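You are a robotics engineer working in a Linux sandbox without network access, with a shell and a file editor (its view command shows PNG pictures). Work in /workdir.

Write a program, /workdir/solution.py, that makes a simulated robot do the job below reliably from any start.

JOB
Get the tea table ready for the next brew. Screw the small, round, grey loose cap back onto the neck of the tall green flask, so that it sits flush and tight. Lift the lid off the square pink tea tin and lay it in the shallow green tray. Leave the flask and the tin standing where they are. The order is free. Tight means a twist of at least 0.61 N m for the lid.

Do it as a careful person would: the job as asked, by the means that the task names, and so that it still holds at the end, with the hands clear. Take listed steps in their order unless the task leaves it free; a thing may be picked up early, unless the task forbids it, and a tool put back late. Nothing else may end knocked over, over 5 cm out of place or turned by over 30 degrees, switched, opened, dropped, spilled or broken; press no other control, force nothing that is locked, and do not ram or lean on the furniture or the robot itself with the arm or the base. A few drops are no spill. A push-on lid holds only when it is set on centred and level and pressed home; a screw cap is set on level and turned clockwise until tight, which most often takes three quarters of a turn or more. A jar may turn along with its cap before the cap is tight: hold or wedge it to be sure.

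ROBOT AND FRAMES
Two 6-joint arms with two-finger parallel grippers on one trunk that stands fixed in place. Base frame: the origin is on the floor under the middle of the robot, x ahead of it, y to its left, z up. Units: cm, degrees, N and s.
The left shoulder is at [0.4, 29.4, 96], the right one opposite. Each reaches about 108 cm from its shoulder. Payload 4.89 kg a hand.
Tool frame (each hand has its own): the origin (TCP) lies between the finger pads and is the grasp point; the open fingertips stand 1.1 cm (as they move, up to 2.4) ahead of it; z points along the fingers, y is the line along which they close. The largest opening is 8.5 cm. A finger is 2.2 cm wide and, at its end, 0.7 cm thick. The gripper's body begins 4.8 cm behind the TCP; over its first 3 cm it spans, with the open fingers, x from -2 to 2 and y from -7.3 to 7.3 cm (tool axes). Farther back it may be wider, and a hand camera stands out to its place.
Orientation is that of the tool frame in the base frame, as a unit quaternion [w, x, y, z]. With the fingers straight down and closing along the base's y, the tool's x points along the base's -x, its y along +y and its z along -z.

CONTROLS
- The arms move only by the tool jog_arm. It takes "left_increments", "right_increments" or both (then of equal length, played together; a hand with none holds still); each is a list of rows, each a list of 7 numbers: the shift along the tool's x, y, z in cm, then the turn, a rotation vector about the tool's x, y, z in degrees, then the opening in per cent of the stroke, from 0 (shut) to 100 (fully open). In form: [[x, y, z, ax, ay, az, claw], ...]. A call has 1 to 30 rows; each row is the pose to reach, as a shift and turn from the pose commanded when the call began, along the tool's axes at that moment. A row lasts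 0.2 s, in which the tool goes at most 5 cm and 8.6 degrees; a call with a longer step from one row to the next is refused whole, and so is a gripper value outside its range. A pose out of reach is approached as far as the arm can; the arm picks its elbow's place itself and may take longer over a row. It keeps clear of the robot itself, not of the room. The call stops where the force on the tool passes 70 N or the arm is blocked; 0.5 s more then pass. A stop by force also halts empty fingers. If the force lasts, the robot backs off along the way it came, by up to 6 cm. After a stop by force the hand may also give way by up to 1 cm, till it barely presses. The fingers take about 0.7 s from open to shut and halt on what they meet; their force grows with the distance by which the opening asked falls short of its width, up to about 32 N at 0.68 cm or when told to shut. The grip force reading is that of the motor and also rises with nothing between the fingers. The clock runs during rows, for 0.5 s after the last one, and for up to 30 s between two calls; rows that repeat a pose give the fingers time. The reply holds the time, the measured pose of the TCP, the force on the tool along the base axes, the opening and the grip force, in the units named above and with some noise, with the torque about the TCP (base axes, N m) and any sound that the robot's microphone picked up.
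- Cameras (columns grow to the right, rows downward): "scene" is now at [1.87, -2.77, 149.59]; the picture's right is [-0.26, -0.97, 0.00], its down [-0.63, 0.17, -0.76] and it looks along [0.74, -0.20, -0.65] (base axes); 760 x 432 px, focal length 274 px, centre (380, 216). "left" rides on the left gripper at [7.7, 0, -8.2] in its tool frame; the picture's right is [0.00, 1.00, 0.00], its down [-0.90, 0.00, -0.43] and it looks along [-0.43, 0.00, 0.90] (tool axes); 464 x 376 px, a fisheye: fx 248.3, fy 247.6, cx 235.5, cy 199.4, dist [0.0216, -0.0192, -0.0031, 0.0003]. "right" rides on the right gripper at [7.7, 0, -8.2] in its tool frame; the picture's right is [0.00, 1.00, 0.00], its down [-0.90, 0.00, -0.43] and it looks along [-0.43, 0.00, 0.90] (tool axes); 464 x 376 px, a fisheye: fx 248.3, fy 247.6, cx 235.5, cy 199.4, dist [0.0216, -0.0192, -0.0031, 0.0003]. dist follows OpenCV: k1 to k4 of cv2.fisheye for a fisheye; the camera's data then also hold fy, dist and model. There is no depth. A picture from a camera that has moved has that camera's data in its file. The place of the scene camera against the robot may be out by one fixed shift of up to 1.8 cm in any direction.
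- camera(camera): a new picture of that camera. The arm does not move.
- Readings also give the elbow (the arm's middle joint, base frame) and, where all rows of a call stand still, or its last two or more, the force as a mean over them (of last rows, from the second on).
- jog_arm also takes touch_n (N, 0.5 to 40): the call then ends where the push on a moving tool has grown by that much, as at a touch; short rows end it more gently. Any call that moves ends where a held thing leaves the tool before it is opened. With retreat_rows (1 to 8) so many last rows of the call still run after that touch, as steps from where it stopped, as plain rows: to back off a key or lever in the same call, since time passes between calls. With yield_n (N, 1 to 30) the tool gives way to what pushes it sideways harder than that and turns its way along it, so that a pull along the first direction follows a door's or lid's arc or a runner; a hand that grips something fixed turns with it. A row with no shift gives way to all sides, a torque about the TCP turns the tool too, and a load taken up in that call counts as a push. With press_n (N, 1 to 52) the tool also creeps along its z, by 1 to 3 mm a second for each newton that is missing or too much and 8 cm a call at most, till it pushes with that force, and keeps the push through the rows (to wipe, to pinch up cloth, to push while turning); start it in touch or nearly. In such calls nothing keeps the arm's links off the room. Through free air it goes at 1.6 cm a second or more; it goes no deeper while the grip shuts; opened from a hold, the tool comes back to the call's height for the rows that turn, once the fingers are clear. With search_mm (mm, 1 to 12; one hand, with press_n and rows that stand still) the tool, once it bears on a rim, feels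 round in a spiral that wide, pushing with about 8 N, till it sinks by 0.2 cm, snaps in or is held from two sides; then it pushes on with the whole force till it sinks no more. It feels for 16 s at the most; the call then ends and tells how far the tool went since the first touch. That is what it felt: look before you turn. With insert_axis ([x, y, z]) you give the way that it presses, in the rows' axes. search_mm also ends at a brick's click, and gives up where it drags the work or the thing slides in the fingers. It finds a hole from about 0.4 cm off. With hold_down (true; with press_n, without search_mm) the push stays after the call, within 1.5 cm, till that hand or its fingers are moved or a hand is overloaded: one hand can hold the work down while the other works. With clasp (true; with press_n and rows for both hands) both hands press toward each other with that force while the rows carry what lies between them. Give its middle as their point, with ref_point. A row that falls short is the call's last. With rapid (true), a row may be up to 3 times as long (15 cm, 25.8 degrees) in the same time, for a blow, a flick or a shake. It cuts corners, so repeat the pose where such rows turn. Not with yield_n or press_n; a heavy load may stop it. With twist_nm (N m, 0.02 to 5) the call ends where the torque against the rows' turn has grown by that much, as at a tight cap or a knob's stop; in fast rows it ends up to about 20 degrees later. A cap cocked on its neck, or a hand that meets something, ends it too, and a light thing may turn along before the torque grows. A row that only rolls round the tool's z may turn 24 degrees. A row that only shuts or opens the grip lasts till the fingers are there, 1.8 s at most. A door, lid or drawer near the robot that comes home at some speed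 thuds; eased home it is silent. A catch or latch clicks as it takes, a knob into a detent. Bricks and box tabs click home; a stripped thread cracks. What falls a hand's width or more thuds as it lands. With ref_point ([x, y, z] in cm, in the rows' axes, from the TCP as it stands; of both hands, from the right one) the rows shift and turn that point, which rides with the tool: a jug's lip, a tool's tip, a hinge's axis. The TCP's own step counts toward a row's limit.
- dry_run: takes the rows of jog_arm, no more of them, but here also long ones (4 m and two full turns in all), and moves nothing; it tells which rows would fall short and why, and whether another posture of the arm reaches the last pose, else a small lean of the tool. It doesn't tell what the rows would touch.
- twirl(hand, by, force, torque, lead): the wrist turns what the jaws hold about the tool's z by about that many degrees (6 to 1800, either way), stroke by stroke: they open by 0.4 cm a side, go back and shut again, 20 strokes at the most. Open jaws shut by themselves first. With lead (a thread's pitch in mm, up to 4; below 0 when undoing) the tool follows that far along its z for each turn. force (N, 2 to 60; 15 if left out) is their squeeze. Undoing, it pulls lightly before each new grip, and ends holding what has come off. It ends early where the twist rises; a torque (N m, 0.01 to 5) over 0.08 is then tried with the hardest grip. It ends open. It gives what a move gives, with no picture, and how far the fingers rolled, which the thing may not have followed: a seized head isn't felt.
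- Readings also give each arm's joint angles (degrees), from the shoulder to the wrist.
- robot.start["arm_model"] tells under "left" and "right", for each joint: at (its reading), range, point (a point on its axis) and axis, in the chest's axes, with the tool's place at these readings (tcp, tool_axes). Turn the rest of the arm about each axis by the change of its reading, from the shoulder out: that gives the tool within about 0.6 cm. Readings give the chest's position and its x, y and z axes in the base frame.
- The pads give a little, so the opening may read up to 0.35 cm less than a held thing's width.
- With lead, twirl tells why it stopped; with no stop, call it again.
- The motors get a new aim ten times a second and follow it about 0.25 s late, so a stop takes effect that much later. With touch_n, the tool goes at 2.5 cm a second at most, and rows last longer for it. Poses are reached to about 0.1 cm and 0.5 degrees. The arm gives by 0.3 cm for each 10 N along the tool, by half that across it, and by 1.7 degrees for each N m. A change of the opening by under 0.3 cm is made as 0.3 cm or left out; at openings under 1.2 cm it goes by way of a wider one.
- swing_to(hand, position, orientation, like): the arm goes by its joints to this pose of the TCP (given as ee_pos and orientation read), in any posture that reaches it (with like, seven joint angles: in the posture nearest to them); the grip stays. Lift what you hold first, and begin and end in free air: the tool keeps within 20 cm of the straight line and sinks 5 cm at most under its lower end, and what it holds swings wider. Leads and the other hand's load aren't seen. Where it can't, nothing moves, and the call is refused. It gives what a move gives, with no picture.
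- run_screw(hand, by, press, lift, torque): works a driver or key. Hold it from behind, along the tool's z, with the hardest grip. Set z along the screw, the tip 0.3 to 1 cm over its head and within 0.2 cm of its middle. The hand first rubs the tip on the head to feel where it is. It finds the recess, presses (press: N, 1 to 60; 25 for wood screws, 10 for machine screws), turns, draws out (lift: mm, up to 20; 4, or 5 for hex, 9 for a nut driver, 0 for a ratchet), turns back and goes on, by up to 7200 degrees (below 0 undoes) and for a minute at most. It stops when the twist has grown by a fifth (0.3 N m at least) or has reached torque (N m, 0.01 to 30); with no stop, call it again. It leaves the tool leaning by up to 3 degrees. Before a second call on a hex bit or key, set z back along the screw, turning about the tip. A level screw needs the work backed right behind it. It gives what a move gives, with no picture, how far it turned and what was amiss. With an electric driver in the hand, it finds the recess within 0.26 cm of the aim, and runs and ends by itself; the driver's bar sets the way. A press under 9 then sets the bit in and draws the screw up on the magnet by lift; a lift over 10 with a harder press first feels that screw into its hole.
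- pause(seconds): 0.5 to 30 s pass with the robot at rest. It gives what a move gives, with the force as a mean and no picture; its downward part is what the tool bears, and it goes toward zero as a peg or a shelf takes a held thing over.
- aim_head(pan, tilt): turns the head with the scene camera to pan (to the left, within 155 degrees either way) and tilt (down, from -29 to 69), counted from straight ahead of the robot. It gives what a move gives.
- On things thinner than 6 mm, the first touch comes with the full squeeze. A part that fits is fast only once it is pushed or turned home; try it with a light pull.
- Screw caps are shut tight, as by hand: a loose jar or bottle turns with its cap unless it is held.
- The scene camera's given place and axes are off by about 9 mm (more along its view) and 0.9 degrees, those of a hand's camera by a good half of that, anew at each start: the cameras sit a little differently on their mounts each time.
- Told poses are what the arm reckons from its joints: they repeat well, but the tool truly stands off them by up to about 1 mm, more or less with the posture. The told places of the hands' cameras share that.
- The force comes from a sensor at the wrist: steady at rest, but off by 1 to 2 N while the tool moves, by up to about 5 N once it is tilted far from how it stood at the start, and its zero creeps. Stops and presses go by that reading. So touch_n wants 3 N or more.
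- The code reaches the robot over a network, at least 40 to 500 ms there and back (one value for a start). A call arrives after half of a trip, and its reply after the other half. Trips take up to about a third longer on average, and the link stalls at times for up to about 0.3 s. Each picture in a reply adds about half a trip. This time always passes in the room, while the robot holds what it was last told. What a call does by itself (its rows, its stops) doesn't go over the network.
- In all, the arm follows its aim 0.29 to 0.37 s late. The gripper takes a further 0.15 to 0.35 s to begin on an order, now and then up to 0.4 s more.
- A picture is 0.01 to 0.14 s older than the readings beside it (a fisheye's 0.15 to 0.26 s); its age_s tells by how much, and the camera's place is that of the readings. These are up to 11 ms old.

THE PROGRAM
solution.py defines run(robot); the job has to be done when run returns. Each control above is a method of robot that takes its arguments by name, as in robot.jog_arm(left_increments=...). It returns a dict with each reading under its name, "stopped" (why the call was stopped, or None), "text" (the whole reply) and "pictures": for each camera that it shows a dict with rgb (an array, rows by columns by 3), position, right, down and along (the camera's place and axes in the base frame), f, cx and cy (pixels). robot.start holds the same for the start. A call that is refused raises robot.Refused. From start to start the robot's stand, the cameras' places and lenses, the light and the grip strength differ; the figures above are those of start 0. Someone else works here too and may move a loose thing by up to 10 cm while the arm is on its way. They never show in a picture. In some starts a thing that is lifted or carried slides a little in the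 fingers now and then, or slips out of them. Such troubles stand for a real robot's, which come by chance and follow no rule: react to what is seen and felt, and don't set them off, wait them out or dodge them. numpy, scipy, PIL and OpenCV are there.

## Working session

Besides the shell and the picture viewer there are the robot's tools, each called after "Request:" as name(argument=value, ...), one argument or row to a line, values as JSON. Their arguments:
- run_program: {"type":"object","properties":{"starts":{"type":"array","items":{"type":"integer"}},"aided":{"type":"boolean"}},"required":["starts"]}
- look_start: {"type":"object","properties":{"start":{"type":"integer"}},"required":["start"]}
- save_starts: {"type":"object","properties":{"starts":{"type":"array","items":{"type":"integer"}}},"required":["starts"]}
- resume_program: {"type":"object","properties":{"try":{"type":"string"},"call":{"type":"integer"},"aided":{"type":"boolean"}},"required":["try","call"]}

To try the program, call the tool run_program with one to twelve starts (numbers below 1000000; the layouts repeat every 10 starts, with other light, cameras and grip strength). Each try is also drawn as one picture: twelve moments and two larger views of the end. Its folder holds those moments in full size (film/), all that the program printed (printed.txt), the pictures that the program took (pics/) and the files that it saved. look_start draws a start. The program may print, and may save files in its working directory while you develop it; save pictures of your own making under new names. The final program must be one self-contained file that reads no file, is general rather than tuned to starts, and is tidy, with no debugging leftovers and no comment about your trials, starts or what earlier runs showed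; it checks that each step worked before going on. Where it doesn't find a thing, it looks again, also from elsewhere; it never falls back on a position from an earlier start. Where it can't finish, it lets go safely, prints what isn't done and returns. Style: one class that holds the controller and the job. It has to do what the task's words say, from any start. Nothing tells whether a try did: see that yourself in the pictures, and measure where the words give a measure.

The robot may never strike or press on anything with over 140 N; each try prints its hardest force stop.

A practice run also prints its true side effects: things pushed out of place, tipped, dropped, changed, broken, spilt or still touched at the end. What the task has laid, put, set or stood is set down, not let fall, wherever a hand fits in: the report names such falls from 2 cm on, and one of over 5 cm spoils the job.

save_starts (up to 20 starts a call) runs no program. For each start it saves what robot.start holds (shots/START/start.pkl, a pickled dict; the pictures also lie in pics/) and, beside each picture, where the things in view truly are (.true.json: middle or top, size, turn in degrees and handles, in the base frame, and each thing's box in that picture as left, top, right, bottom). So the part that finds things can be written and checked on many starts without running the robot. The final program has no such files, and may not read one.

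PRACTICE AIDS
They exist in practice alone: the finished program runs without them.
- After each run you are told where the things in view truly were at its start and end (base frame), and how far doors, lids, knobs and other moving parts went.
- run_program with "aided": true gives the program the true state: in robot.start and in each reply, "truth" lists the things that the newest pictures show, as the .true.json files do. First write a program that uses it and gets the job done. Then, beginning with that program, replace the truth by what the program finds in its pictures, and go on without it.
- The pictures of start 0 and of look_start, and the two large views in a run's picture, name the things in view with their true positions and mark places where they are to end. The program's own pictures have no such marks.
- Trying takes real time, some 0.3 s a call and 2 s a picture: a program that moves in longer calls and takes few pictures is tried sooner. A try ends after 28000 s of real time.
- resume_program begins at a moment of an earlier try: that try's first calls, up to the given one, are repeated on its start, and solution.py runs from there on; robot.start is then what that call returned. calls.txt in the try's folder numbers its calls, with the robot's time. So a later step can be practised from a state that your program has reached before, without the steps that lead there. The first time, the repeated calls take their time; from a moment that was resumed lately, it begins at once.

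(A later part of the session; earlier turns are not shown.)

View /workdir/z1.png

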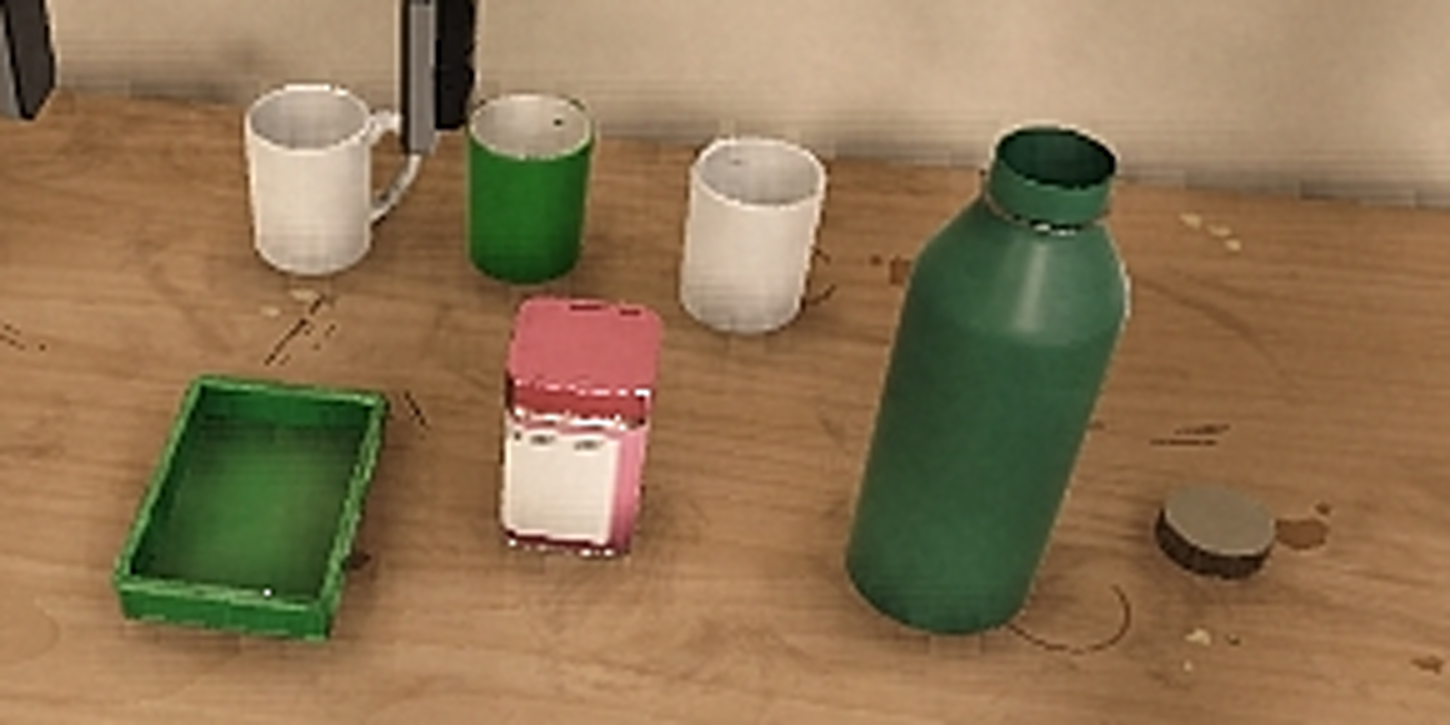

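View /workdir/z2.png

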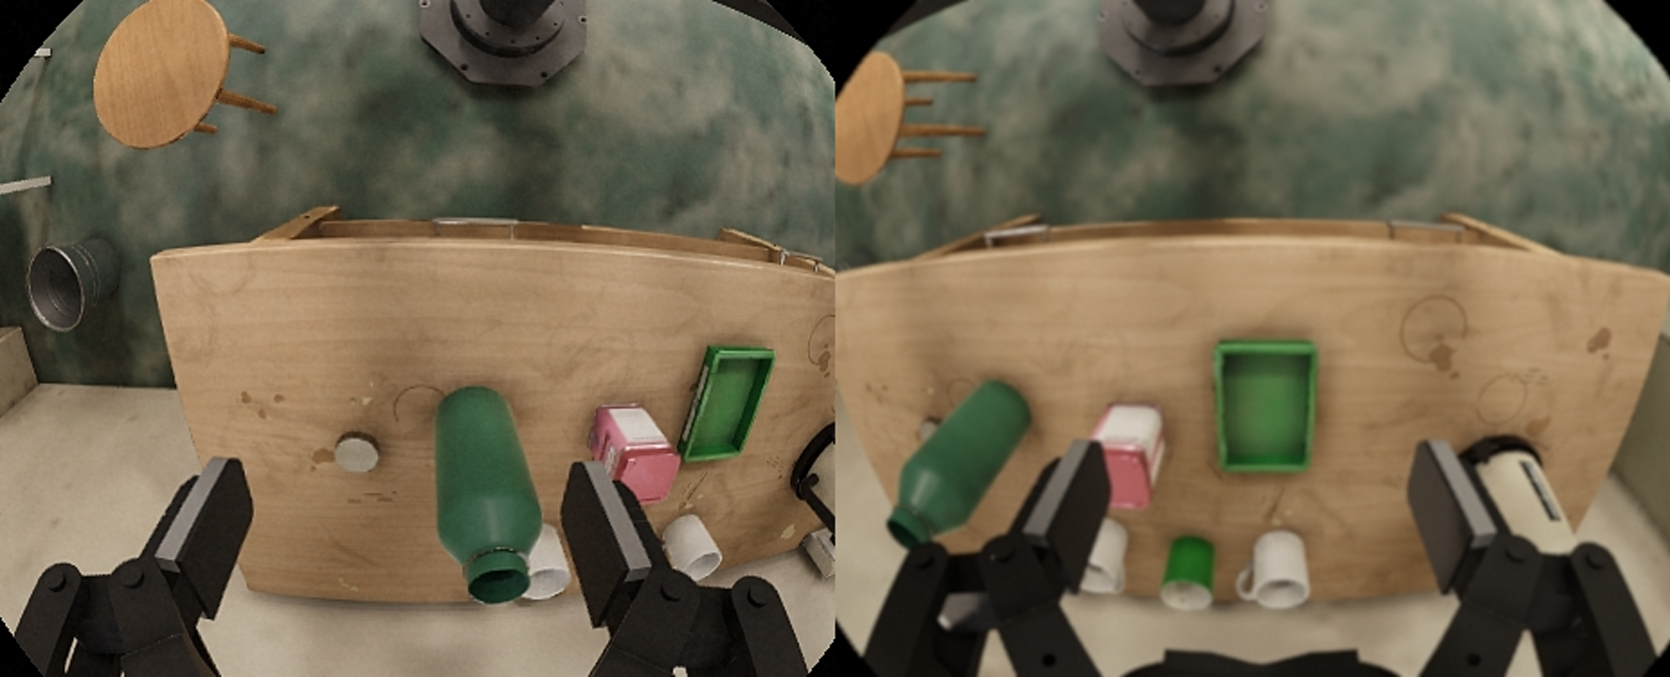

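```bash
mkdir -p /workdir/dev; cd /workdir; cat > dev/kin.py <<'E'
import pickle, numpy as np
from scipy.spatial.transform import Rotation as Ro
from scipy.optimize import least_squares
st=pickle.load(open('/workdir/shots/0/start.pkl','rb'))
M=st['arm_model']; CH=np.array([0,0,96.])
def fk(h,q,pts=False):
    m=M[h]; R=np.eye(3); t=np.zeros(3); P=[]
    for i in range(7):
        a=np.array(m['axis'][i]); p=np.array(m['point'][i])
        P.append(R@p+t+CH)
        if not a.any(): continue
        Ri=Ro.from_rotvec(a/np.linalg.norm(a)*np.radians(q[i]-m['at'][i])).as_matrix()
        t=R@(p-Ri@p)+t; R=R@Ri
    T=R@np.array(m['tcp'])+t+CH; A=R@np.array(m['tool_axes']).T
    return (T,A,P) if pts else (T,A)
def ik(h,p,R,q0):
    m=M[h]; idx=[0,1,3,4,5,6]
    lo=np.array([m['range'][i][0] for i in idx]); hi=np.array([m['range'][i][1] for i in idx])
    def f(x):
        q=np.zeros(7); q[idx]=x; T,A=fk(h,q)
        return np.r_[T-p, 30*Ro.from_matrix(A@R.T).as_rotvec()]
    r=least_squares(f,np.clip(np.array(q0)[idx],lo+1e-3,hi-1e-3),bounds=(lo,hi))
    q=np.zeros(7); q[idx]=r.x
    return q,np.linalg.norm(r.fun)
def frame(az,pitch,roll=0):
    """fingers point at azimuth az, pitch below the level; roll 0 = camera under/behind"""
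    return (Ro.from_euler('z',az,degrees=True)*Ro.from_euler('y',pitch-90,degrees=True)*Ro.from_quat([0,1,0,0])*Ro.from_euler('z',roll,degrees=True)).as_matrix()
def path(h,p,R,q0=None,n=12):
    q=np.array(M[h]['at']) if q0 is None else q0
    p0,R0=fk(h,q); rv=Ro.from_matrix(R0.T@R).as_rotvec(); worst=0
    for s in np.linspace(0,1,n+1)[1:]:
        q,e=ik(h,p0+(p-p0)*s,R0@Ro.from_rotvec(rv*s).as_matrix(),q); worst=max(worst,e)
    return q,worst
if __name__=='__main__':
    np.set_printoptions(precision=1,suppress=True,linewidth=170)
    print(frame(0,90),frame(0,0))
    for az in (0,-20,-40,-60,-80):
      for pitch in (0,20):
        q,e=path('left',np.array([75,-15,102.]),frame(az,pitch))
        print('L flask',az,pitch,q,round(e,2),[x for x in fk('left',q,True)[2][3:]])
    for az in (0,20,40):
      for pitch in (20,40):
        q,e=path('right',np.array([77,5,85.]),frame(az,pitch))
        print('R tin',az,pitch,q,round(e,2),[x for x in fk('right',q,True)[2][3:]])
    for p in ([75,-15,105],[80,-30,81],[85,-15,115],[90,-30,81]):
        q,e=path('right',np.array(p,float),frame(0,90)); print('R',p,q,round(e,2),[x for x in fk('right',q,True)[2][3:]])
    for p in ([77,5,91],[73,22,81],[87,-5,100],[87,5,110]):
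        q,e=path('left',np.array(p,float),frame(0,90)); print('L',p,q,round(e,2),[x for x in fk('left',q,True)[2][3:]])
E
python3 dev/kin.py
```

```text
[[-1.  0.  0.]
 [ 0.  1.  0.]
 [ 0.  0. -1.]] [[-0.  0.  1.]
 [ 0.  1.  0.]
 [-1.  0. -0.]]
L flask 0 0 [ 41.2  65.3   0.   58.4 213.7 131.2  -0. ] 0.0 [array([ 34.6,  16. , 113.7]), array([59.2, -5.4, 92. ]), array([ 50.8, -15. ,  92. ]), array([ 60.8, -15. , 102. ])]
L flask 0 20 [ 40.4  53.5   0.   67.3 185.2 127.5  16.2] 0.0 [array([ 31.5,  19.3, 121.3]), array([ 57.2,  -2.5, 101.3]), array([ 49. , -12.2, 101.3]), array([ 61.6, -15. , 106.9])]
L flask -20 0 [ 35.   59.    0.   72.4 221.4 105.   -0. ] 0.0 [array([ 35.4,  20.6, 117.9]), array([59.5,  3.7, 92. ]), array([52.2, -6.7, 92. ]), array([ 61.6, -10.1, 102. ])]
L flask -20 20 [ 34.7  48.8   0.   77.3 195.5 103.8   5.1] 0.0 [array([ 31.9,  23.2, 124. ]), array([ 57.9,   5.2, 100.9]), array([ 50.7,  -5.2, 100.9]), array([ 62.5, -10.4, 106.9])]
L flask -40 0 [ 27.6  57.    0.   76.9 223.9  77.6  -0. ] 0.0 [array([ 37.3,  24.9, 119.2]), array([62.3, 11.8, 92. ]), array([56.5,  0.6, 92. ]), array([ 64.1,  -5.9, 102. ])]
L flask -40 20 [ 27.8  46.9   0.   81.2 197.6  78.6  -4.2] 0.0 [array([ 33.1,  26.9, 125.1]), array([ 60.4,  12.5, 100.9]), array([ 54.5,   1.3, 100.9]), array([ 64.8,  -6.4, 106.9])]
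L flask -60 0 [ 20.9  59.1   0.   72.  221.2  50.9   0. ] 0.0 [array([ 39.8,  28.4, 117.8]), array([67.4, 17.8, 92. ]), array([62.9,  6. , 92. ]), array([ 67.9,  -2.7, 102. ])]
L flask -60 20 [ 21.7  47.9   0.   78.5 191.5  54.3 -15.1] 0.0 [array([ 35.1,  29.7, 124.5]), array([ 64.4,  18.1, 101.2]), array([ 59.7,   6.3, 101.2]), array([ 68.3,  -3.4, 106.9])]
L flask -80 0 [ 16.5  65.7   0.   57.5 213.2  26.5   0. ] 0.0 [array([ 42.9,  30.3, 113.5]), array([74.4, 21. , 92. ]), array([70.8,  8.8, 92. ]), array([ 72.5,  -1. , 102. ])]
L flask -80 20 [ 17.5  50.6   0.   70.9 173.4  33.6 -33.3] 0.0 [array([ 37.1,  31.4, 123. ]), array([ 69. ,  21.4, 102.4]), array([ 65.1,   9.3, 102.4]), array([ 72.7,  -1.8, 106.9])]
R tin 0 20 [ 32.8  63.4   0.   78.8 208.8 120.6  12.4] 0.0 [array([ 37.6, -20.8, 115.1]), array([57.8, -7.8, 84.1]), array([50.9,  2.9, 84.1]), array([63.6,  5. , 89.9])]
R tin 0 40 [ 30.9  53.9   0.   80.9 180.5 113.2  21. ] 0.0 [array([ 35.1, -23.8, 121. ]), array([59. , -9.5, 93.4]), array([52.5,  1.4, 93.4]), array([66.1,  5. , 94.1])]
R tin 20 20 [ 26.1  60.7   0.   86.4 217.   95.7   2.1] 0.0 [array([ 39. , -25.1, 116.8]), array([ 58.1, -15.7,  83.9]), array([52.5, -4.3, 83.9]), array([64.5,  0.4, 89.9])]
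R tin 20 40 [ 25.7  51.9   0.   86.5 188.3  94.4   3.7] 0.0 [array([ 35.8, -26.9, 122.2]), array([ 59.3, -15.6,  92.9]), array([53.8, -4.1, 92.9]), array([66.8,  1.3, 94.1])]
R tin 40 20 [ 18.8  60.    0.   88.1 216.8  70.1  -7.6] 0.0 [array([ 40.6, -29.5, 117.3]), array([ 60.2, -22.8,  84. ]), array([ 56.1, -10.8,  84. ]), array([66.8, -3.6, 89.9])]
R tin 40 40 [ 20.1  51.1   0.   88.  187.3  74.9 -13.1] 0.0 [array([ 36.8, -30. , 122.7]), array([ 60.9, -21.1,  93.1]), array([56.5, -9.2, 93.1]), array([68.7, -2. , 94.1])]
R [75, -15, 105] [11.  33.9  0.  59.1 93.  90.  10.9] 0.0 [array([ 29.2, -36.8, 131.3]), array([ 67.6, -29.4, 129.2]), array([ 65.2, -16.9, 129.2]), array([ 75. , -15. , 119.2])]
R [80, -30, 81] [ -1.1  45.6   0.   76.  121.6  90.   -1.1] 0.0 [array([ 36.4, -41.9, 125.7]), array([ 69.8, -42.5, 105.2]), array([ 70. , -29.8, 105.2]), array([ 80. , -30. ,  95.2])]
R [85, -15, 115] [ 9.4 58.1  0.   2.  62.5 89.7  9.4] 1.97 [array([ 41.5, -35.4, 118.5]), array([ 75. , -29.9, 138. ]), array([ 72.9, -17.3, 138. ]), array([ 83.2, -15.6, 128.4])]
R [90, -30, 81] [ -1.   59.4   0.   49.  108.4  90.   -1. ] 0.0 [array([ 42.6, -41.9, 117.6]), array([ 79.8, -42.5, 105.2]), array([ 80. , -29.8, 105.2]), array([ 90. , -30. ,  95.2])]
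L [77, 5, 91] [ 17.9  46.8   0.   57.8 104.6  90.   17.9] 0.0 [array([ 35.3,  31.8, 125.1]), array([ 71.4,  20.2, 115.2]), array([ 67.5,   8.1, 115.2]), array([ 77. ,   5. , 105.2])]
L [73, 22, 81] [  5.6  39.8   0.   86.9 126.7  90.    5.6] 0.0 [array([ 33. ,  38.7, 128.7]), array([ 64.3,  35.6, 105.2]), array([ 63. ,  23. , 105.2]), array([73. , 22. , 95.2])]
L [87, -5, 100] [21.4 70.4  0.   2.  77.6 89.3 21.5] 4.25 [array([ 43. ,  26.7, 110.3]), array([ 77.8,  13.1, 122.2]), array([ 73.1,   1.3, 122.2]), array([ 83.2,  -2.8, 113.1])]
L [87, 5, 110] [15.4 62.9  0.   2.  69.7 89.3 15.5] 3.88 [array([ 42.3,  31.3, 115.4]), array([ 76.5,  21.8, 132. ]), array([ 73.1,   9.6, 132. ]), array([ 83.5,   6.6, 122.9])]
```

```bash
cd /workdir; cat > dev/base.py <<'E'
import numpy as np, cv2, pickle, time
from scipy.spatial.transform import Rotation as Ro
np.set_printoptions(precision=2,suppress=True,linewidth=170)
def frame(az=0,pitch=90,roll=0):
    return (Ro.from_euler('z',az,degrees=True)*Ro.from_euler('y',pitch-90,degrees=True)*Ro.from_quat([0,1,0,0])*Ro.from_euler('z',roll,degrees=True)).as_matrix()
class B:
    def __init__(s,robot):
        s.r=robot; s.last=robot.start; s.n=0
        s.claw={h:min(100,robot.start[h+'_gripper_width']/8.5*100) for h in('left','right')}
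    def pose(s,h):
        w,x,y,z=s.last[h+'_orientation']
        return np.array(s.last[h+'_ee_pos'],float),Ro.from_quat([x,y,z,w]).as_matrix()
    def call(s,name,full=False,**k):
        r=getattr(s.r,name)(**k); s.n+=1
        if 'left_ee_pos' in r: s.last=r
        print(f'--{s.n} {name}',{a:b for a,b in k.items() if 'incr' not in a},'t',r.get('time_s'),'stopped',r.get('stopped'),'pics',list(r.get('pictures',{})))
        if full: print(r['text']); print([k for k in r])
        else:
            for h in('left','right'):
                if (h+'_increments' in k or k.get('hand')==h) and h+'_ee_pos' in r:
                    print('    ',h,r[h+'_ee_pos'],r[h+'_orientation'],'F',r[h+'_force'],'T',r[h+'_torque'],'w',r[h+'_gripper_width'],'g',r[h+'_grip_force'])
            for l in r['text'].split('\n'):
                if not l.startswith(('left_','right_','time_s','chest','head pan')): print('     |',l)
        return r
    def move(s,step=3.5,full=False,hold=0,**k):
        tg={h:k.pop(h) for h in('left','right') if h in k}; n=1; D={}
        for h,t in tg.items():
            p0,R0=s.pose(h); p,R=t[0],t[1]
            p=p0 if p is None else np.array(p,float); R=R0 if R is None else R
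            if len(t)>2: s.claw[h]=t[2]
            d=R0.T@(p-p0); rv=np.degrees(Ro.from_matrix(R0.T@R).as_rotvec()); D[h]=np.r_[d,rv]
            n=max(n,int(np.ceil(np.linalg.norm(d)/step)),int(np.ceil(np.linalg.norm(rv)/7)))
        n=min(n,30-hold)
        rows={h+'_increments':[[*map(float,D[h]*min(1,(i+1)/n)),float(s.claw[h])] for i in range(n+hold)] for h in D}
        return s.call('jog_arm',full=full,**rows,**k)
    def grip(s,h,c,**k):
        s.claw[h]=c
        return s.call('jog_arm',**{h+'_increments':[[0,0,0,0,0,0,c]]*2},**k)
    def pic(s,c,name=None):
        r=s.call('camera',camera=c); p=r['pictures'][c]
        if name: pickle.dump({'pic':p,'read':{k:v for k,v in s.last.items() if k!='pictures'}},open(name+'.pkl','wb'))
        return p
E
cat > dev/e1.py <<'E'
def run(robot):
    b=B(robot)
    F=np.array([75,-15.]);T=np.array([77,5.]);C=np.array([80,-30.])
    b.move(left=([*T,108],frame()),right=([*C,112],frame()),full=True)
    b.pic('left','a1'); b.pic('right','a2')
    b.move(left=([*T,96],frame()),right=([C[0],C[1]-1,95],frame()))
    r=b.call('camera',camera='left',full=True); b.pic('right','a4')
    b.move(left=([T[0]-15,T[1]+10,115],frame()),right=([*C,112],frame()))
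    b.move(right=([*F,112],frame()))
    b.pic('right','a5')
    b.move(right=([F[0]-15,F[1]-15,120],frame()))
    b.move(left=([F[0]-10,F[1]+6,108],frame(-30,0)))
    b.pic('left','a6')
    b.call('aim_head',pan=-5,tilt=35,full=True)
    b.pic('scene','a7')
    b.move(left=([F[0]-6,F[1]+3.5,110],frame(-30,0)))
    b.pic('left','a8')
E
cat dev/base.py dev/e1.py > solution.py
```

```text
(no output)
```

Request:
run_program(
  starts=[0],
  aided=true,
)

```text
start 0: the program ran to its end; ended at 18 s after 16 calls; force stops 0; side effects: none; picture: runs/002_start0/film.png
truly, at the start (base frame, cm): tea flask middle [75.0, -15.0, 92.9], turned 0.0 degrees; tea tin middle [77.0, 5.0, 85.6], turned 0.0 degrees
truly, at the end (base frame, cm): tea flask middle [75.0, -15.0, 92.9], turned 0.0 degrees; tea tin middle [77.0, 5.0, 85.6], turned 0.0 degrees; lid middle [77.0, 5.0, 90.7], turned 0.0 degrees; lid middle [80.0, -30.0, 80.9], turned 0.0 degrees; mug middle [100.0, -3.0, 84.7], turned 20.0 degrees; first aid drawer middle [72.0, -14.5, 66.8], slid to 0.0 (shut 0.0, open 31.2); kit tray middle [73.0, 22.0, 81.5], turned 0.0 degrees
truly, parts that move: first aid drawer slides from 0 (shut) to 312 (open) mm: 0 at the start, 0 to 0 on the way, 0 at the end
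 of: [180.0, -160.0]
     | right joints allow a turn about the tool's z of: [170.0, -170.0]
--8 jog_arm {} t 9.7 stopped None pics []
     right [75.0, -14.99, 111.98] [0.0, 0.0, 1.0, -0.001] F [0.1, -0.8, -0.1] T [0.12, 0.02, 0.0] w 8.52 g 0.1
     | right joints allow a turn about the tool's z of: [160.0, -180.0]
--9 camera {'camera': 'right'} t None stopped None pics ['right']
     | taken
--10 jog_arm {} t 11.9 stopped None pics []
     right [59.95, -30.04, 120.01] [0.001, 0.0, 1.0, 0.001] F [0.0, -0.1, 0.0] T [0.01, 0.0, -0.02] w 8.52 g 0.1
     | right joints allow a turn about the tool's z of: [170.0, -170.0]
--11 jog_arm {} t 15.4 stopped None pics []
     left [65.01, -8.98, 108.08] [0.685, 0.183, 0.682, -0.179] F [2.1, -0.8, -0.6] T [-0.16, -0.03, 0.01] w 8.52 g 0.1
     | left joints allow a turn about the tool's z of: [170.0, -170.0]
--12 camera {'camera': 'left'} t None stopped None pics ['left']
     | taken
--13 aim_head {'pan': -5, 'tilt': 35} t 16.6 stopped None pics []
time_s: 16.6
left_ee_pos: [65.04, -8.98, 108.04]
left_orientation: [0.685, 0.183, 0.681, -0.18]
left_force: [2.3, -0.5, -1.0]
left_torque: [-0.2, -0.08, -0.04]
left_gripper_width: 8.52
left_grip_force: 0.0
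left_joint angles: [31.4, 40.9, 0.0, 99.5, 230.6, 91.7, -0.4]
left_elbow: [29.4, 26.9, 128.12]
right_ee_pos: [59.99, -30.0, 120.01]
right_orientation: [0.0, 0.0, 1.0, 0.0]
right_force: [-0.2, 0.1, 0.0]
right_torque: [-0.01, -0.02, 0.0]
right_gripper_width: 8.52
right_grip_force: 0.1
right_joint angles: [-1.5, 6.6, 0.0, 74.6, 81.2, 90.0, -1.5]
right_elbow: [10.91, -41.42, 138.19]
chest position: [0.0, 0.01, 96.0]
chest axes: [[1.0, 0.0, 0.0], [0.0, 1.0, 0.0], [0.0, 0.0, 1.0]]
head pan, tilt: [-5.0, 35.0]
['stopped', 'text', 'time_s', 'left_ee_pos', 'left_orientation', 'left_force', 'left_torque', 'left_gripper_width', 'left_grip_force', 'left_joint angles', 'left_elbow', 'right_ee_pos', 'right_orientation', 'right_force', 'right_torque', 'right_gripper_width', 'right_grip_force', 'right_joint angles', 'right_elbow', 'chest position', 'chest axes', 'head pan, tilt', 'truth', 'pictures']
--14 camera {'camera': 'scene'} t None stopped None pics ['scene']
     | taken
--15 jog_arm {} t 17.8 stopped None pics []
     left [68.99, -11.44, 110.0] [0.682, 0.182, 0.683, -0.186] F [2.1, -1.0, -0.8] T [-0.17, -0.05, 0.01] w 8.52 g 0.1
     | left joints allow a turn about the tool's z of: [170.0, -170.0]
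--16 camera {'camera': 'left'} t None stopped None pics ['left']
     | taken
```

```bash
cd /workdir; ls -R runs/002_start0 | head -60; head -70 runs/002_start0/printed.txt; cat runs/002_start0/calls.txt | cut -c1-200
cat > dev/mont.py <<'E'
import sys, numpy as np, cv2
# mont.py out cols scale files...
out,cols,sc=sys.argv[1],int(sys.argv[2]),float(sys.argv[3])
ims=[]
for f in sys.argv[4:]:
    a=cv2.imread(f); a=cv2.resize(a,None,fx=sc,fy=sc,interpolation=cv2.INTER_CUBIC if sc>1 else cv2.INTER_AREA)
    cv2.putText(a,'/'.join(f.split('/')[-3:]).replace('/pics','')[-30:],(4,14),0,0.45,(0,255,255),1); ims.append(a)
H=max(a.shape[0] for a in ims); W=max(a.shape[1] for a in ims)
rows=(len(ims)+cols-1)//cols; o=np.zeros((rows*H,cols*W,3),np.uint8)
for i,a in enumerate(ims): o[i//cols*H:i//cols*H+a.shape[0],i%cols*W:i%cols*W+a.shape[1]]=a
cv2.imwrite(out,o)
E
python3 dev/mont.py m.png 3 1.3 $(ls runs/002_start0/pics/*.png | grep -v -e scene -e 000_)
```

```text
runs/002_start0:
a1.pkl
a2.pkl
a4.pkl
a5.pkl
a6.pkl
a7.pkl
a8.pkl
calls.txt
film
film.png
pics
printed.txt
solution.py

runs/002_start0/film:
00_0s.png
01_0s.png
02_5s.png
03_5s.png
04_5s.png
05_12s.png
06_12s.png
07_17s.png
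08_17s.png
09_17s.png
10_18s.png
11_18s.png

runs/002_start0/pics:
000_left.json
000_left.png
000_right.json
000_right.png
000_scene.json
000_scene.png
002_left.json
002_left.png
003_right.json
003_right.png
006_left.json
006_left.png
007_right.json
007_right.png
010_right.json
010_right.png
014_left.json
014_left.png
016_scene.json
016_scene.png
018_left.json
018_left.png
--1 jog_arm {} t 3.5 stopped None pics []
time_s: 3.5
left_ee_pos: [76.93, 5.02, 108.01]
left_orientation: [-0.001, 0.0, 1.0, 0.0]
left_force: [0.7, -0.3, -0.4]
left_torque: [0.06, 0.08, -0.02]
left_gripper_width: 8.52
left_grip_force: 0.0
left_joint angles: [17.9, 45.4, 0.0, 35.3, 80.6, 90.0, 17.9]
left_elbow: [34.61, 32.01, 125.9]
right_ee_pos: [80.0, -29.96, 112.05]
right_orientation: [0.0, 0.0, 1.0, 0.0]
right_force: [-0.7, 0.2, 0.3]
right_torque: [-0.02, -0.07, -0.02]
right_gripper_width: 8.52
right_grip_force: 0.0
right_joint angles: [-1.1, 36.1, 0.0, 45.2, 81.3, 90.0, -1.1]
right_elbow: [31.12, -41.8, 130.29]
left joints allow a turn about the tool's z of: [190.0, -150.0]
right joints allow a turn about the tool's z of: [170.0, -170.0]
chest position: [-0.02, 0.02, 96.0]
chest axes: [[1.0, 0.0, 0.0002], [0.0, 1.0, -0.0001], [-0.0002, 0.0001, 1.0]]
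head pan, tilt: [-14.9, 40.3]
['stopped', 'text', 'time_s', 'left_ee_pos', 'left_orientation', 'left_force', 'left_torque', 'left_gripper_width', 'left_grip_force', 'left_joint angles', 'left_elbow', 'right_ee_pos', 'right_orientation', 'right_force', 'right_torque', 'right_gripper_width', 'right_grip_force', 'right_joint angles', 'right_elbow', "left joints allow a turn about the tool's z of", "right joints allow a turn about the tool's z of", 'chest position', 'chest axes', 'head pan, tilt', 'truth', 'pictures']
--2 camera {'camera': 'left'} t None stopped None pics ['left']
     | taken
--3 camera {'camera': 'right'} t None stopped None pics ['right']
     | taken
--4 jog_arm {} t 5.3 stopped None pics []
     left [77.02, 5.04, 95.95] [-0.001, 0.0, 1.0, 0.0] F [0.7, -0.3, 0.1] T [0.02, 0.07, 0.0] w 8.52 g 0.0
     right [79.99, -31.04, 94.95] [0.0, 0.0, 1.0, 0.0] F [-0.3, 0.1, 0.4] T [-0.01, -0.05, -0.01] w 8.52 g 0.1
     | left joints allow a turn about the tool's z of: [190.0, -150.0]
     | right joints allow a turn about the tool's z of: [170.0, -170.0]
--5 camera {'camera': 'left'} t None stopped None pics ['left']
taken
['stopped', 'text', 'taken', 'truth', 'pictures']
--6 camera {'camera': 'right'} t None stopped None pics ['right']
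     | taken
--7 jog_arm {} t 8.0 stopped None pics []
     left [61.95, 14.93, 114.98] [0.0, 0.0, 1.0, 0.0] F [-0.5, -0.1, 0.5] T [0.03, -0.07, -0.01] w 8.52 g 0.0
     right [80.03, -29.99, 111.98] [0.0, 0.0, 1.0, 0.0] F [0.0, -0.1, -0.5] T [0.02, 0.02, 0.0] w 8.52 g 0.0
     | left joints allow a turn about the tool's z of: [180.0, -160.0]
     | right joints allow a turn about the tool's z of: [170.0, -170.0]
--8 jog_arm {} t 9.7 stopped None pics []
     right [75.0, -14.99, 111.98] [0.0, 0.0, 1.0, -0.001] F [0.1, -0.8, -0.1] T [0.12, 0.02, 0.0] w 8.52 g 0.1
     | right joints allow a turn about the tool's z of: [160.0, -180.0]
--9 camera {'camera': 'right'} t None stopped None pics ['right']
     | taken
--10 jog_arm {} t 11.9 stopped None pics []
     right [59.95, -30.04, 120.01] [0.001, 0.0, 1.0, 0.001] F [0.0, -0.1, 0.0] T [0.01, 0.0, -0.02] w 8.52 g 0.1
     | right joints allow a turn about the tool's z of: [170.0, -170.0]
--11 jog_arm {} t 15.4 stopped None pics []
     left [65.01, -8.98, 108.08] [0.685, 0.183, 0.682, -0.179] F [2.1, -0.8, -0.6] T [-0.16, -0.03, 0.01] w 8.52 g 0.1
     | left joints allow a turn about the tool's z of: [170.0, -170.0]
--12 camera {'camera': 'left'} t None stopped None pics ['left']
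     | taken
--13 aim_head {'pan': -5, 'tilt': 35} t 16.6 stopped None pics []
time_s: 16.6
left_ee_pos: [65.04, -8.98, 108.04]
left_orientation: [0.685, 0.183, 0.681, -0.18]
left_force: [2.3, -0.5, -1.0]
left_torque: [-0.2, -0.08, -0.04]
left_gripper_width: 8.52
left_grip_force: 0.0
left_joint angles: [31.4, 40.9, 0.0, 99.5, 230.6, 91.7, -0.4]
left_elbow: [29.4, 26.9, 128.12]
right_ee_pos: [59.99, -30.0, 120.01]
right_orientation: [0.0, 0.0, 1.0, 0.0]
right_force: [-0.2, 0.1, 0.0]
right_torque: [-0.01, -0.02, 0.0]
1 3.5 s jog_arm
2 3.5 s camera
3 3.6 s camera
4 5.3 s jog_arm
5 5.4 s camera
6 5.5 s camera
7 8.0 s jog_arm
8 9.7 s jog_arm
9 9.8 s camera
10 11.9 s jog_arm
11 15.4 s jog_arm
12 15.4 s camera
13 16.6 s aim_head
14 16.6 s camera
15 17.8 s jog_arm
16 17.8 s camera
```

View /workdir/m.png

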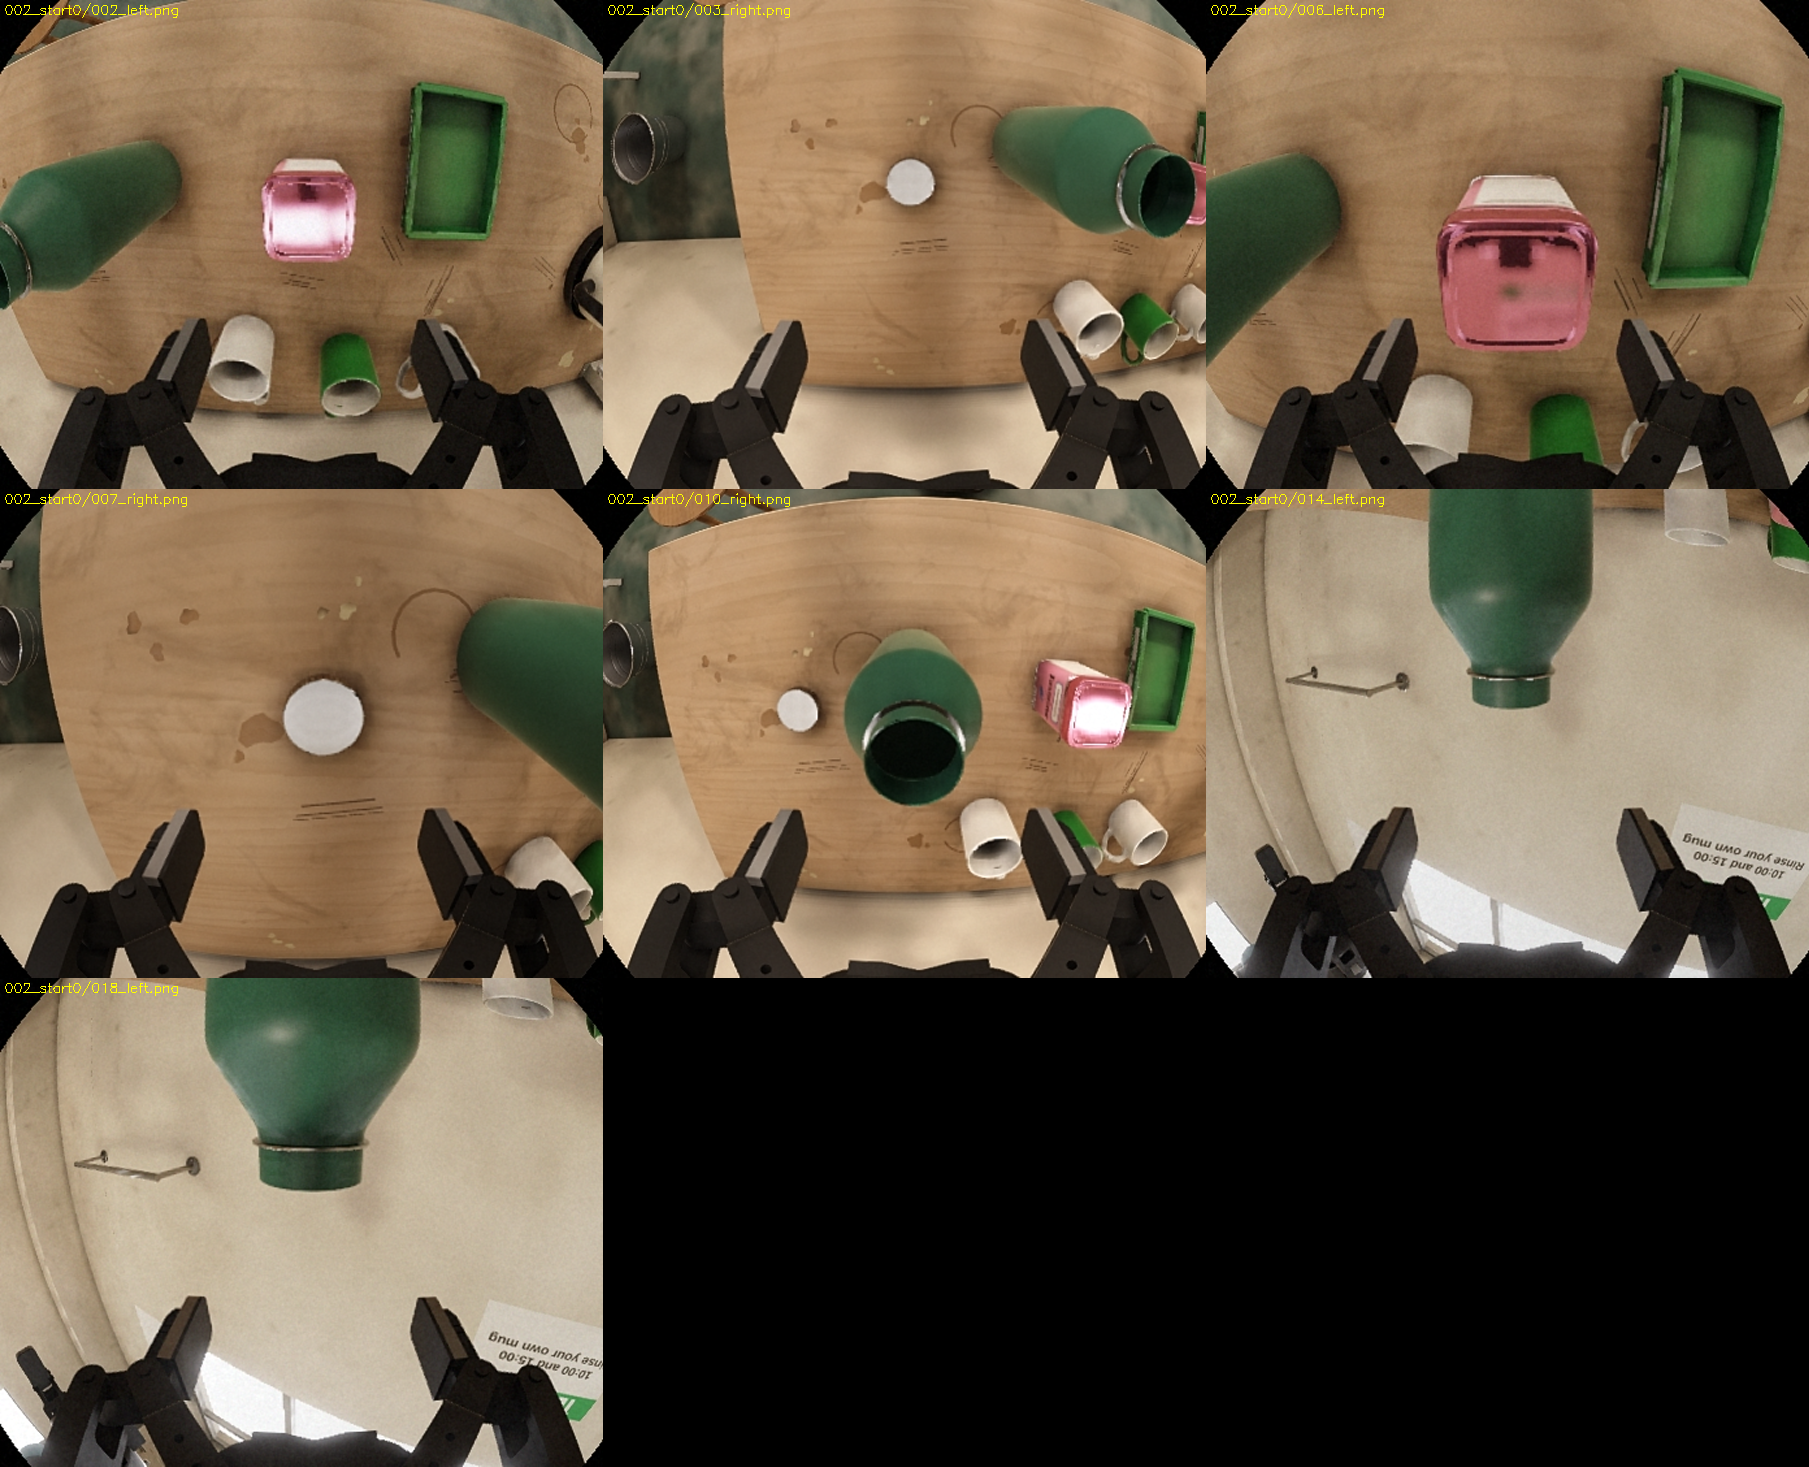

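```bash
cd /workdir; cat > dev/cam.py <<'E'
import numpy as np, cv2, json
def load(png):
    p=json.load(open(png.replace('.png','.json'))); p={k:(np.array(v) if isinstance(v,list) else v) for k,v in p.items()}
    p['rgb']=cv2.imread(png)[...,::-1].copy(); return p
def project(p,X):
    A=np.array([p['right'],p['down'],p['along']]); c=(np.asarray(X,float)-p['position'])@A.T
    if p.get('model')=='fisheye':
        r=np.hypot(c[...,0],c[...,1])+1e-12; t=np.arctan2(r,c[...,2]); k=p['dist']; t2=t*t
        s=t*(1+t2*(k[0]+t2*(k[1]+t2*(k[2]+t2*k[3]))))/r
    else: s=1/c[...,2]
    return np.stack([p['cx']+p['f']*c[...,0]*s,p['cy']+p.get('fy',p['f'])*c[...,1]*s],-1)
def rays(p,uv):
    uv=np.asarray(uv,float); x=(uv[...,0]-p['cx'])/p['f']; y=(uv[...,1]-p['cy'])/p.get('fy',p['f'])
    if p.get('model')=='fisheye':
        d=np.hypot(x,y)+1e-12; t=d.copy(); k=p['dist']
        for _ in range(8):
            t2=t*t; t=d/(1+t2*(k[0]+t2*(k[1]+t2*(k[2]+t2*k[3]))))
        c=np.stack([x/d*np.sin(t),y/d*np.sin(t),np.cos(t)],-1)
    else:
        c=np.stack([x,y,np.ones_like(x)],-1); c/=np.linalg.norm(c,axis=-1,keepdims=True)
    return c@np.array([p['right'],p['down'],p['along']])
def warp(p,X):
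    uv=project(p,X).astype(np.float32); return cv2.remap(p['rgb'],uv[...,0],uv[...,1],cv2.INTER_CUBIC)
def plan(p,c,z,half,res):
    g=np.arange(-half,half+1e-6,res); a,b=np.meshgrid(g,g,indexing='ij')
    return warp(p,np.stack([c[0]-a,c[1]-b,np.full_like(a,z)],-1))
def grid(im,res,half):
    im=im.copy()
    for k in range(-int(half),int(half)+1):
        i=int(round((k+half)/res)); col=(255,255,0) if k==0 else (0,200,255)
        if 0<=i<im.shape[0]:
            im[i,::4]=col; im[::4,i]=col
    return im
E
python3 - <<'E'
import sys; sys.path.insert(0,'dev')
from cam import *
D='runs/002_start0/pics/'
p=load(D+'018_left.png'); F=np.array([75,-15.,0])
v=F-p['position']; v[2]=0; v/=np.linalg.norm(v); u=np.array([v[1],-v[0],0])
g=np.arange(-8,8+1e-6,0.025); a,b=np.meshgrid(g,g,indexing='ij')
im=grid(warp(p,F+u*b[...,None]+np.array([0,0,1.])*(100-a)[...,None]),0.025,8)
print(p['position'])
i2=grid(plan(load(D+'006_left.png'),(77,5),91.6,8,0.025),0.025,8)
i3=grid(plan(load(D+'007_right.png'),(80,-30),81.8,8,0.025),0.025,8)
i4=grid(plan(load(D+'010_right.png'),(75,-15),105.8,8,0.025),0.025,8)
cv2.imwrite('m.png',np.vstack([np.hstack([im,i2]),np.hstack([i3,i4])])[...,::-1])
E
```

```text
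[ 62.02  -7.27 102.28]
```

View /workdir/m.png

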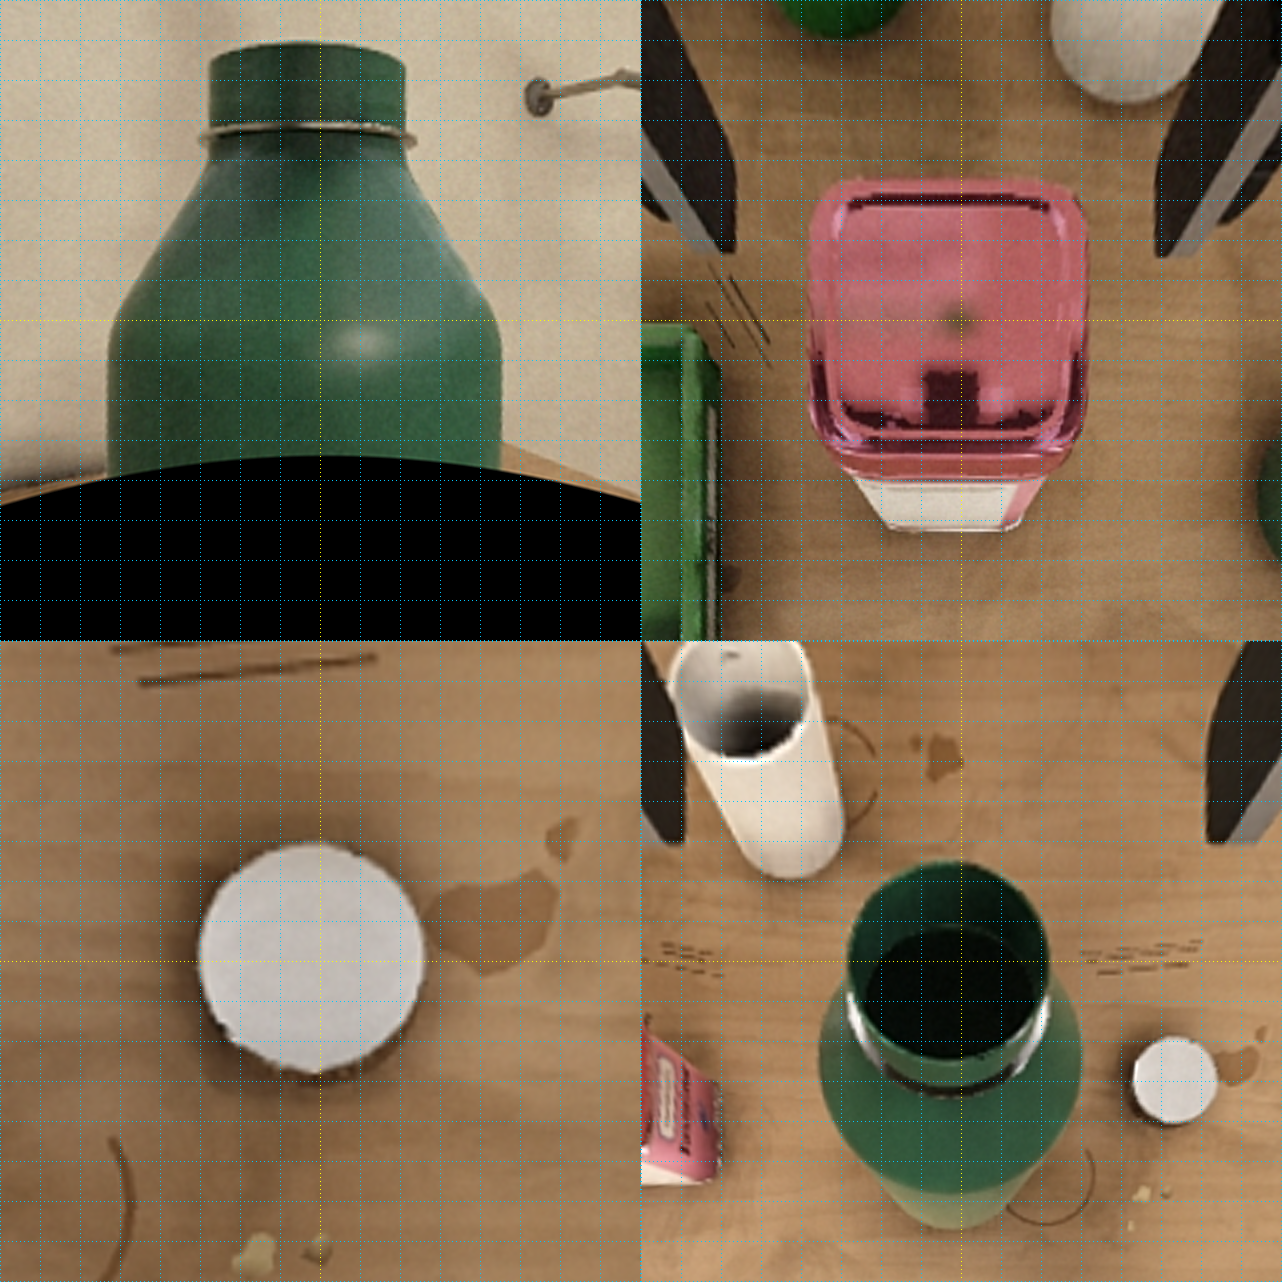

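```bash
cd /workdir; sed -i "s/if not l.startswith(('left_','right_','time_s','chest','head pan'))/if not l.startswith(('left_','right_','time_s','chest','head pan','left joints','right joints','taken'))/" dev/base.py
cat > dev/e2.py <<'E'
def run(robot):
    b=B(robot)
    F=np.array([75,-15.]);T=np.array([77,5.]);C=np.array([80,-30.]); Y=np.array([73,22.])
    b.move(left=([*T,100],frame()),right=([*C,112],frame()))
    b.move(left=([*T,91.7],frame()),right=([*C,86],frame(),85))
    b.move(right=([*C,82.4],frame()),touch_n=5)
    b.call('pause',seconds=0.6,full=True)
    b.grip('left',0); b.grip('right',0)
    b.pic('left','b1'); b.pic('right','b2')
    for z in (92,92.3,92.7,93.2,94,96):
        b.move(left=([*T,z],frame()),hold=3)
    b.pic('left','b3'); r=b.call('camera',camera='scene'); print(r['truth'])
    b.move(right=([*C,95],frame()),hold=3)
    b.pic('right','b4')
E
cat dev/base.py dev/e2.py > solution.py
```

```text
(no output)
```

Request:
run_program(
  starts=[0],
  aided=true,
)

```text
start 0: the program ran to its end; ended at 25 s after 18 calls; force stops 0; side effects: tea tin was pushed out of place; tea tin/cap is still touched; tea flask/cap is still touched; picture: runs/003_start0/film.png
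truly, at the start (base frame, cm): tea flask middle [75.0, -15.0, 92.9], turned 0.0 degrees; tea tin middle [77.0, 5.0, 85.6], turned 0.0 degrees
truly, at the end (base frame, cm): tea flask middle [75.0, -15.0, 92.9], turned 0.0 degrees; tea tin middle [77.0, 5.0, 90.0], turned 0.0 degrees; lid middle [77.0, 4.9, 95.0], turned 0.0 degrees; lid middle [79.9, -30.0, 93.6], turned 0.0 degrees; kit tray middle [73.0, 22.0, 81.5], turned 0.0 degrees; mug middle [100.0, -3.0, 84.7], turned 20.0 degrees; mug middle [103.0, 10.0, 84.7], turned -20.0 degrees; mug middle [101.0, 23.0, 84.7], turned -60.0 degrees; first aid drawer middle [72.0, -14.5, 66.8], slid to 0.0 (shut 0.0, open 31.2)
truly, parts that move: first aid drawer slides from 0 (shut) to 312 (open) mm: 0 at the start, 0 to 0 on the way, 0 at the end
1] F [-0.7, -0.2, -2.4] T [0.04, -0.11, -0.02] w 8.16 g 31.3
--10 jog_arm {} t 16.6 stopped None pics []
     left [76.93, 5.04, 92.38] [0.0, 0.0, 1.0, -0.001] F [-0.2, -0.3, -2.9] T [0.07, -0.03, -0.01] w 8.16 g 31.3
--11 jog_arm {} t 18.1 stopped None pics []
     left [77.01, 4.9, 92.71] [0.001, 0.0, 1.0, 0.003] F [-0.6, -0.1, -3.2] T [0.03, -0.11, -0.02] w 8.16 g 31.8
--12 jog_arm {} t 19.6 stopped None pics []
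     left [77.04, 5.04, 93.22] [-0.001, 0.0, 1.0, -0.001] F [-0.5, 0.0, -3.2] T [0.01, -0.08, 0.0] w 8.16 g 31.3
--13 jog_arm {} t 21.1 stopped None pics []
     left [76.94, 5.05, 93.96] [-0.001, 0.0, 1.0, -0.001] F [-0.5, -0.8, -3.3] T [0.13, -0.09, 0.0] w 8.16 g 31.5
--14 jog_arm {} t 22.6 stopped None pics []
     left [77.05, 4.92, 96.04] [0.002, 0.0, 1.0, 0.003] F [-0.4, -0.7, -3.2] T [0.12, -0.08, 0.0] w 8.16 g 31.7
--15 camera {'camera': 'left'} t None stopped None pics ['left']
--16 camera {'camera': 'scene'} t None stopped None pics ['scene']
[{'name': 'tea flask', 'centre': [75.0, -15.0, 92.9], 'size': [10.0, 10.0, 25.8], 'yaw': 0.0, 'tilt': 0, 'foot_top_z': [80.0, 105.8]}, {'name': 'tea tin', 'centre': [77.0, 5.0, 90.0], 'size': [7.4, 7.4, 11.3], 'yaw': 0.0, 'tilt': 0, 'foot_top_z': [84.3, 95.7]}, {'name': 'lid', 'centre': [77.0, 4.9, 95.0], 'size': [8.2, 8.2, 1.8], 'yaw': 0.0, 'tilt': 0, 'foot_top_z': [94.1, 96.0]}, {'name': 'lid', 'centre': [80.0, -29.9, 80.9], 'size': [5.8, 5.8, 1.8], 'yaw': 0.0, 'tilt': 0, 'foot_top_z': [80.0, 81.8]}, {'name': 'kit tray', 'centre': [73.0, 22.0, 81.5], 'size': [17.0, 11.0, 3.0], 'yaw': 0.0, 'tilt': 0, 'foot_top_z': [80.0, 83.0]}, {'name': 'first aid drawer', 'centre': [72.0, -14.5, 66.8], 'handles': [[52.2, -14.5, 68.0]], 'moves': 'slides', 'axis': [-1.0, 0.0, 0.0], 'now': 0.0, 'shut_open': [0.0, 31.2]}, {'name': 'mug', 'centre': [100.0, -3.0, 84.7], 'size': [11.6, 7.8, 9.5], 'yaw': 20.0, 'tilt': 0, 'foot_top_z': [80.0, 89.5], 'handles': [[105.0, -1.2, 85.5]]}, {'name': 'mug', 'centre': [103.0, 10.0, 84.7], 'size': [11.6, 7.8, 9.5], 'yaw': -20.0, 'tilt': 0, 'foot_top_z': [80.0, 89.5], 'handles': [[108.0, 8.2, 85.5]]}, {'name': 'mug', 'centre': [101.0, 23.0, 84.7], 'size': [11.6, 7.8, 9.5], 'yaw': -60.0, 'tilt': 0, 'foot_top_z':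 [80.0, 89.5], 'handles': [[103.7, 18.4, 85.5]]}]
--17 jog_arm {} t 24.8 stopped None pics []
     right [79.95, -30.0, 95.05] [0.002, 0.0, 1.0, 0.0] F [-0.7, 0.2, -0.4] T [-0.03, -0.11, -0.02] w 5.72 g 31.3
--18 camera {'camera': 'right'} t None stopped None pics ['right']
```

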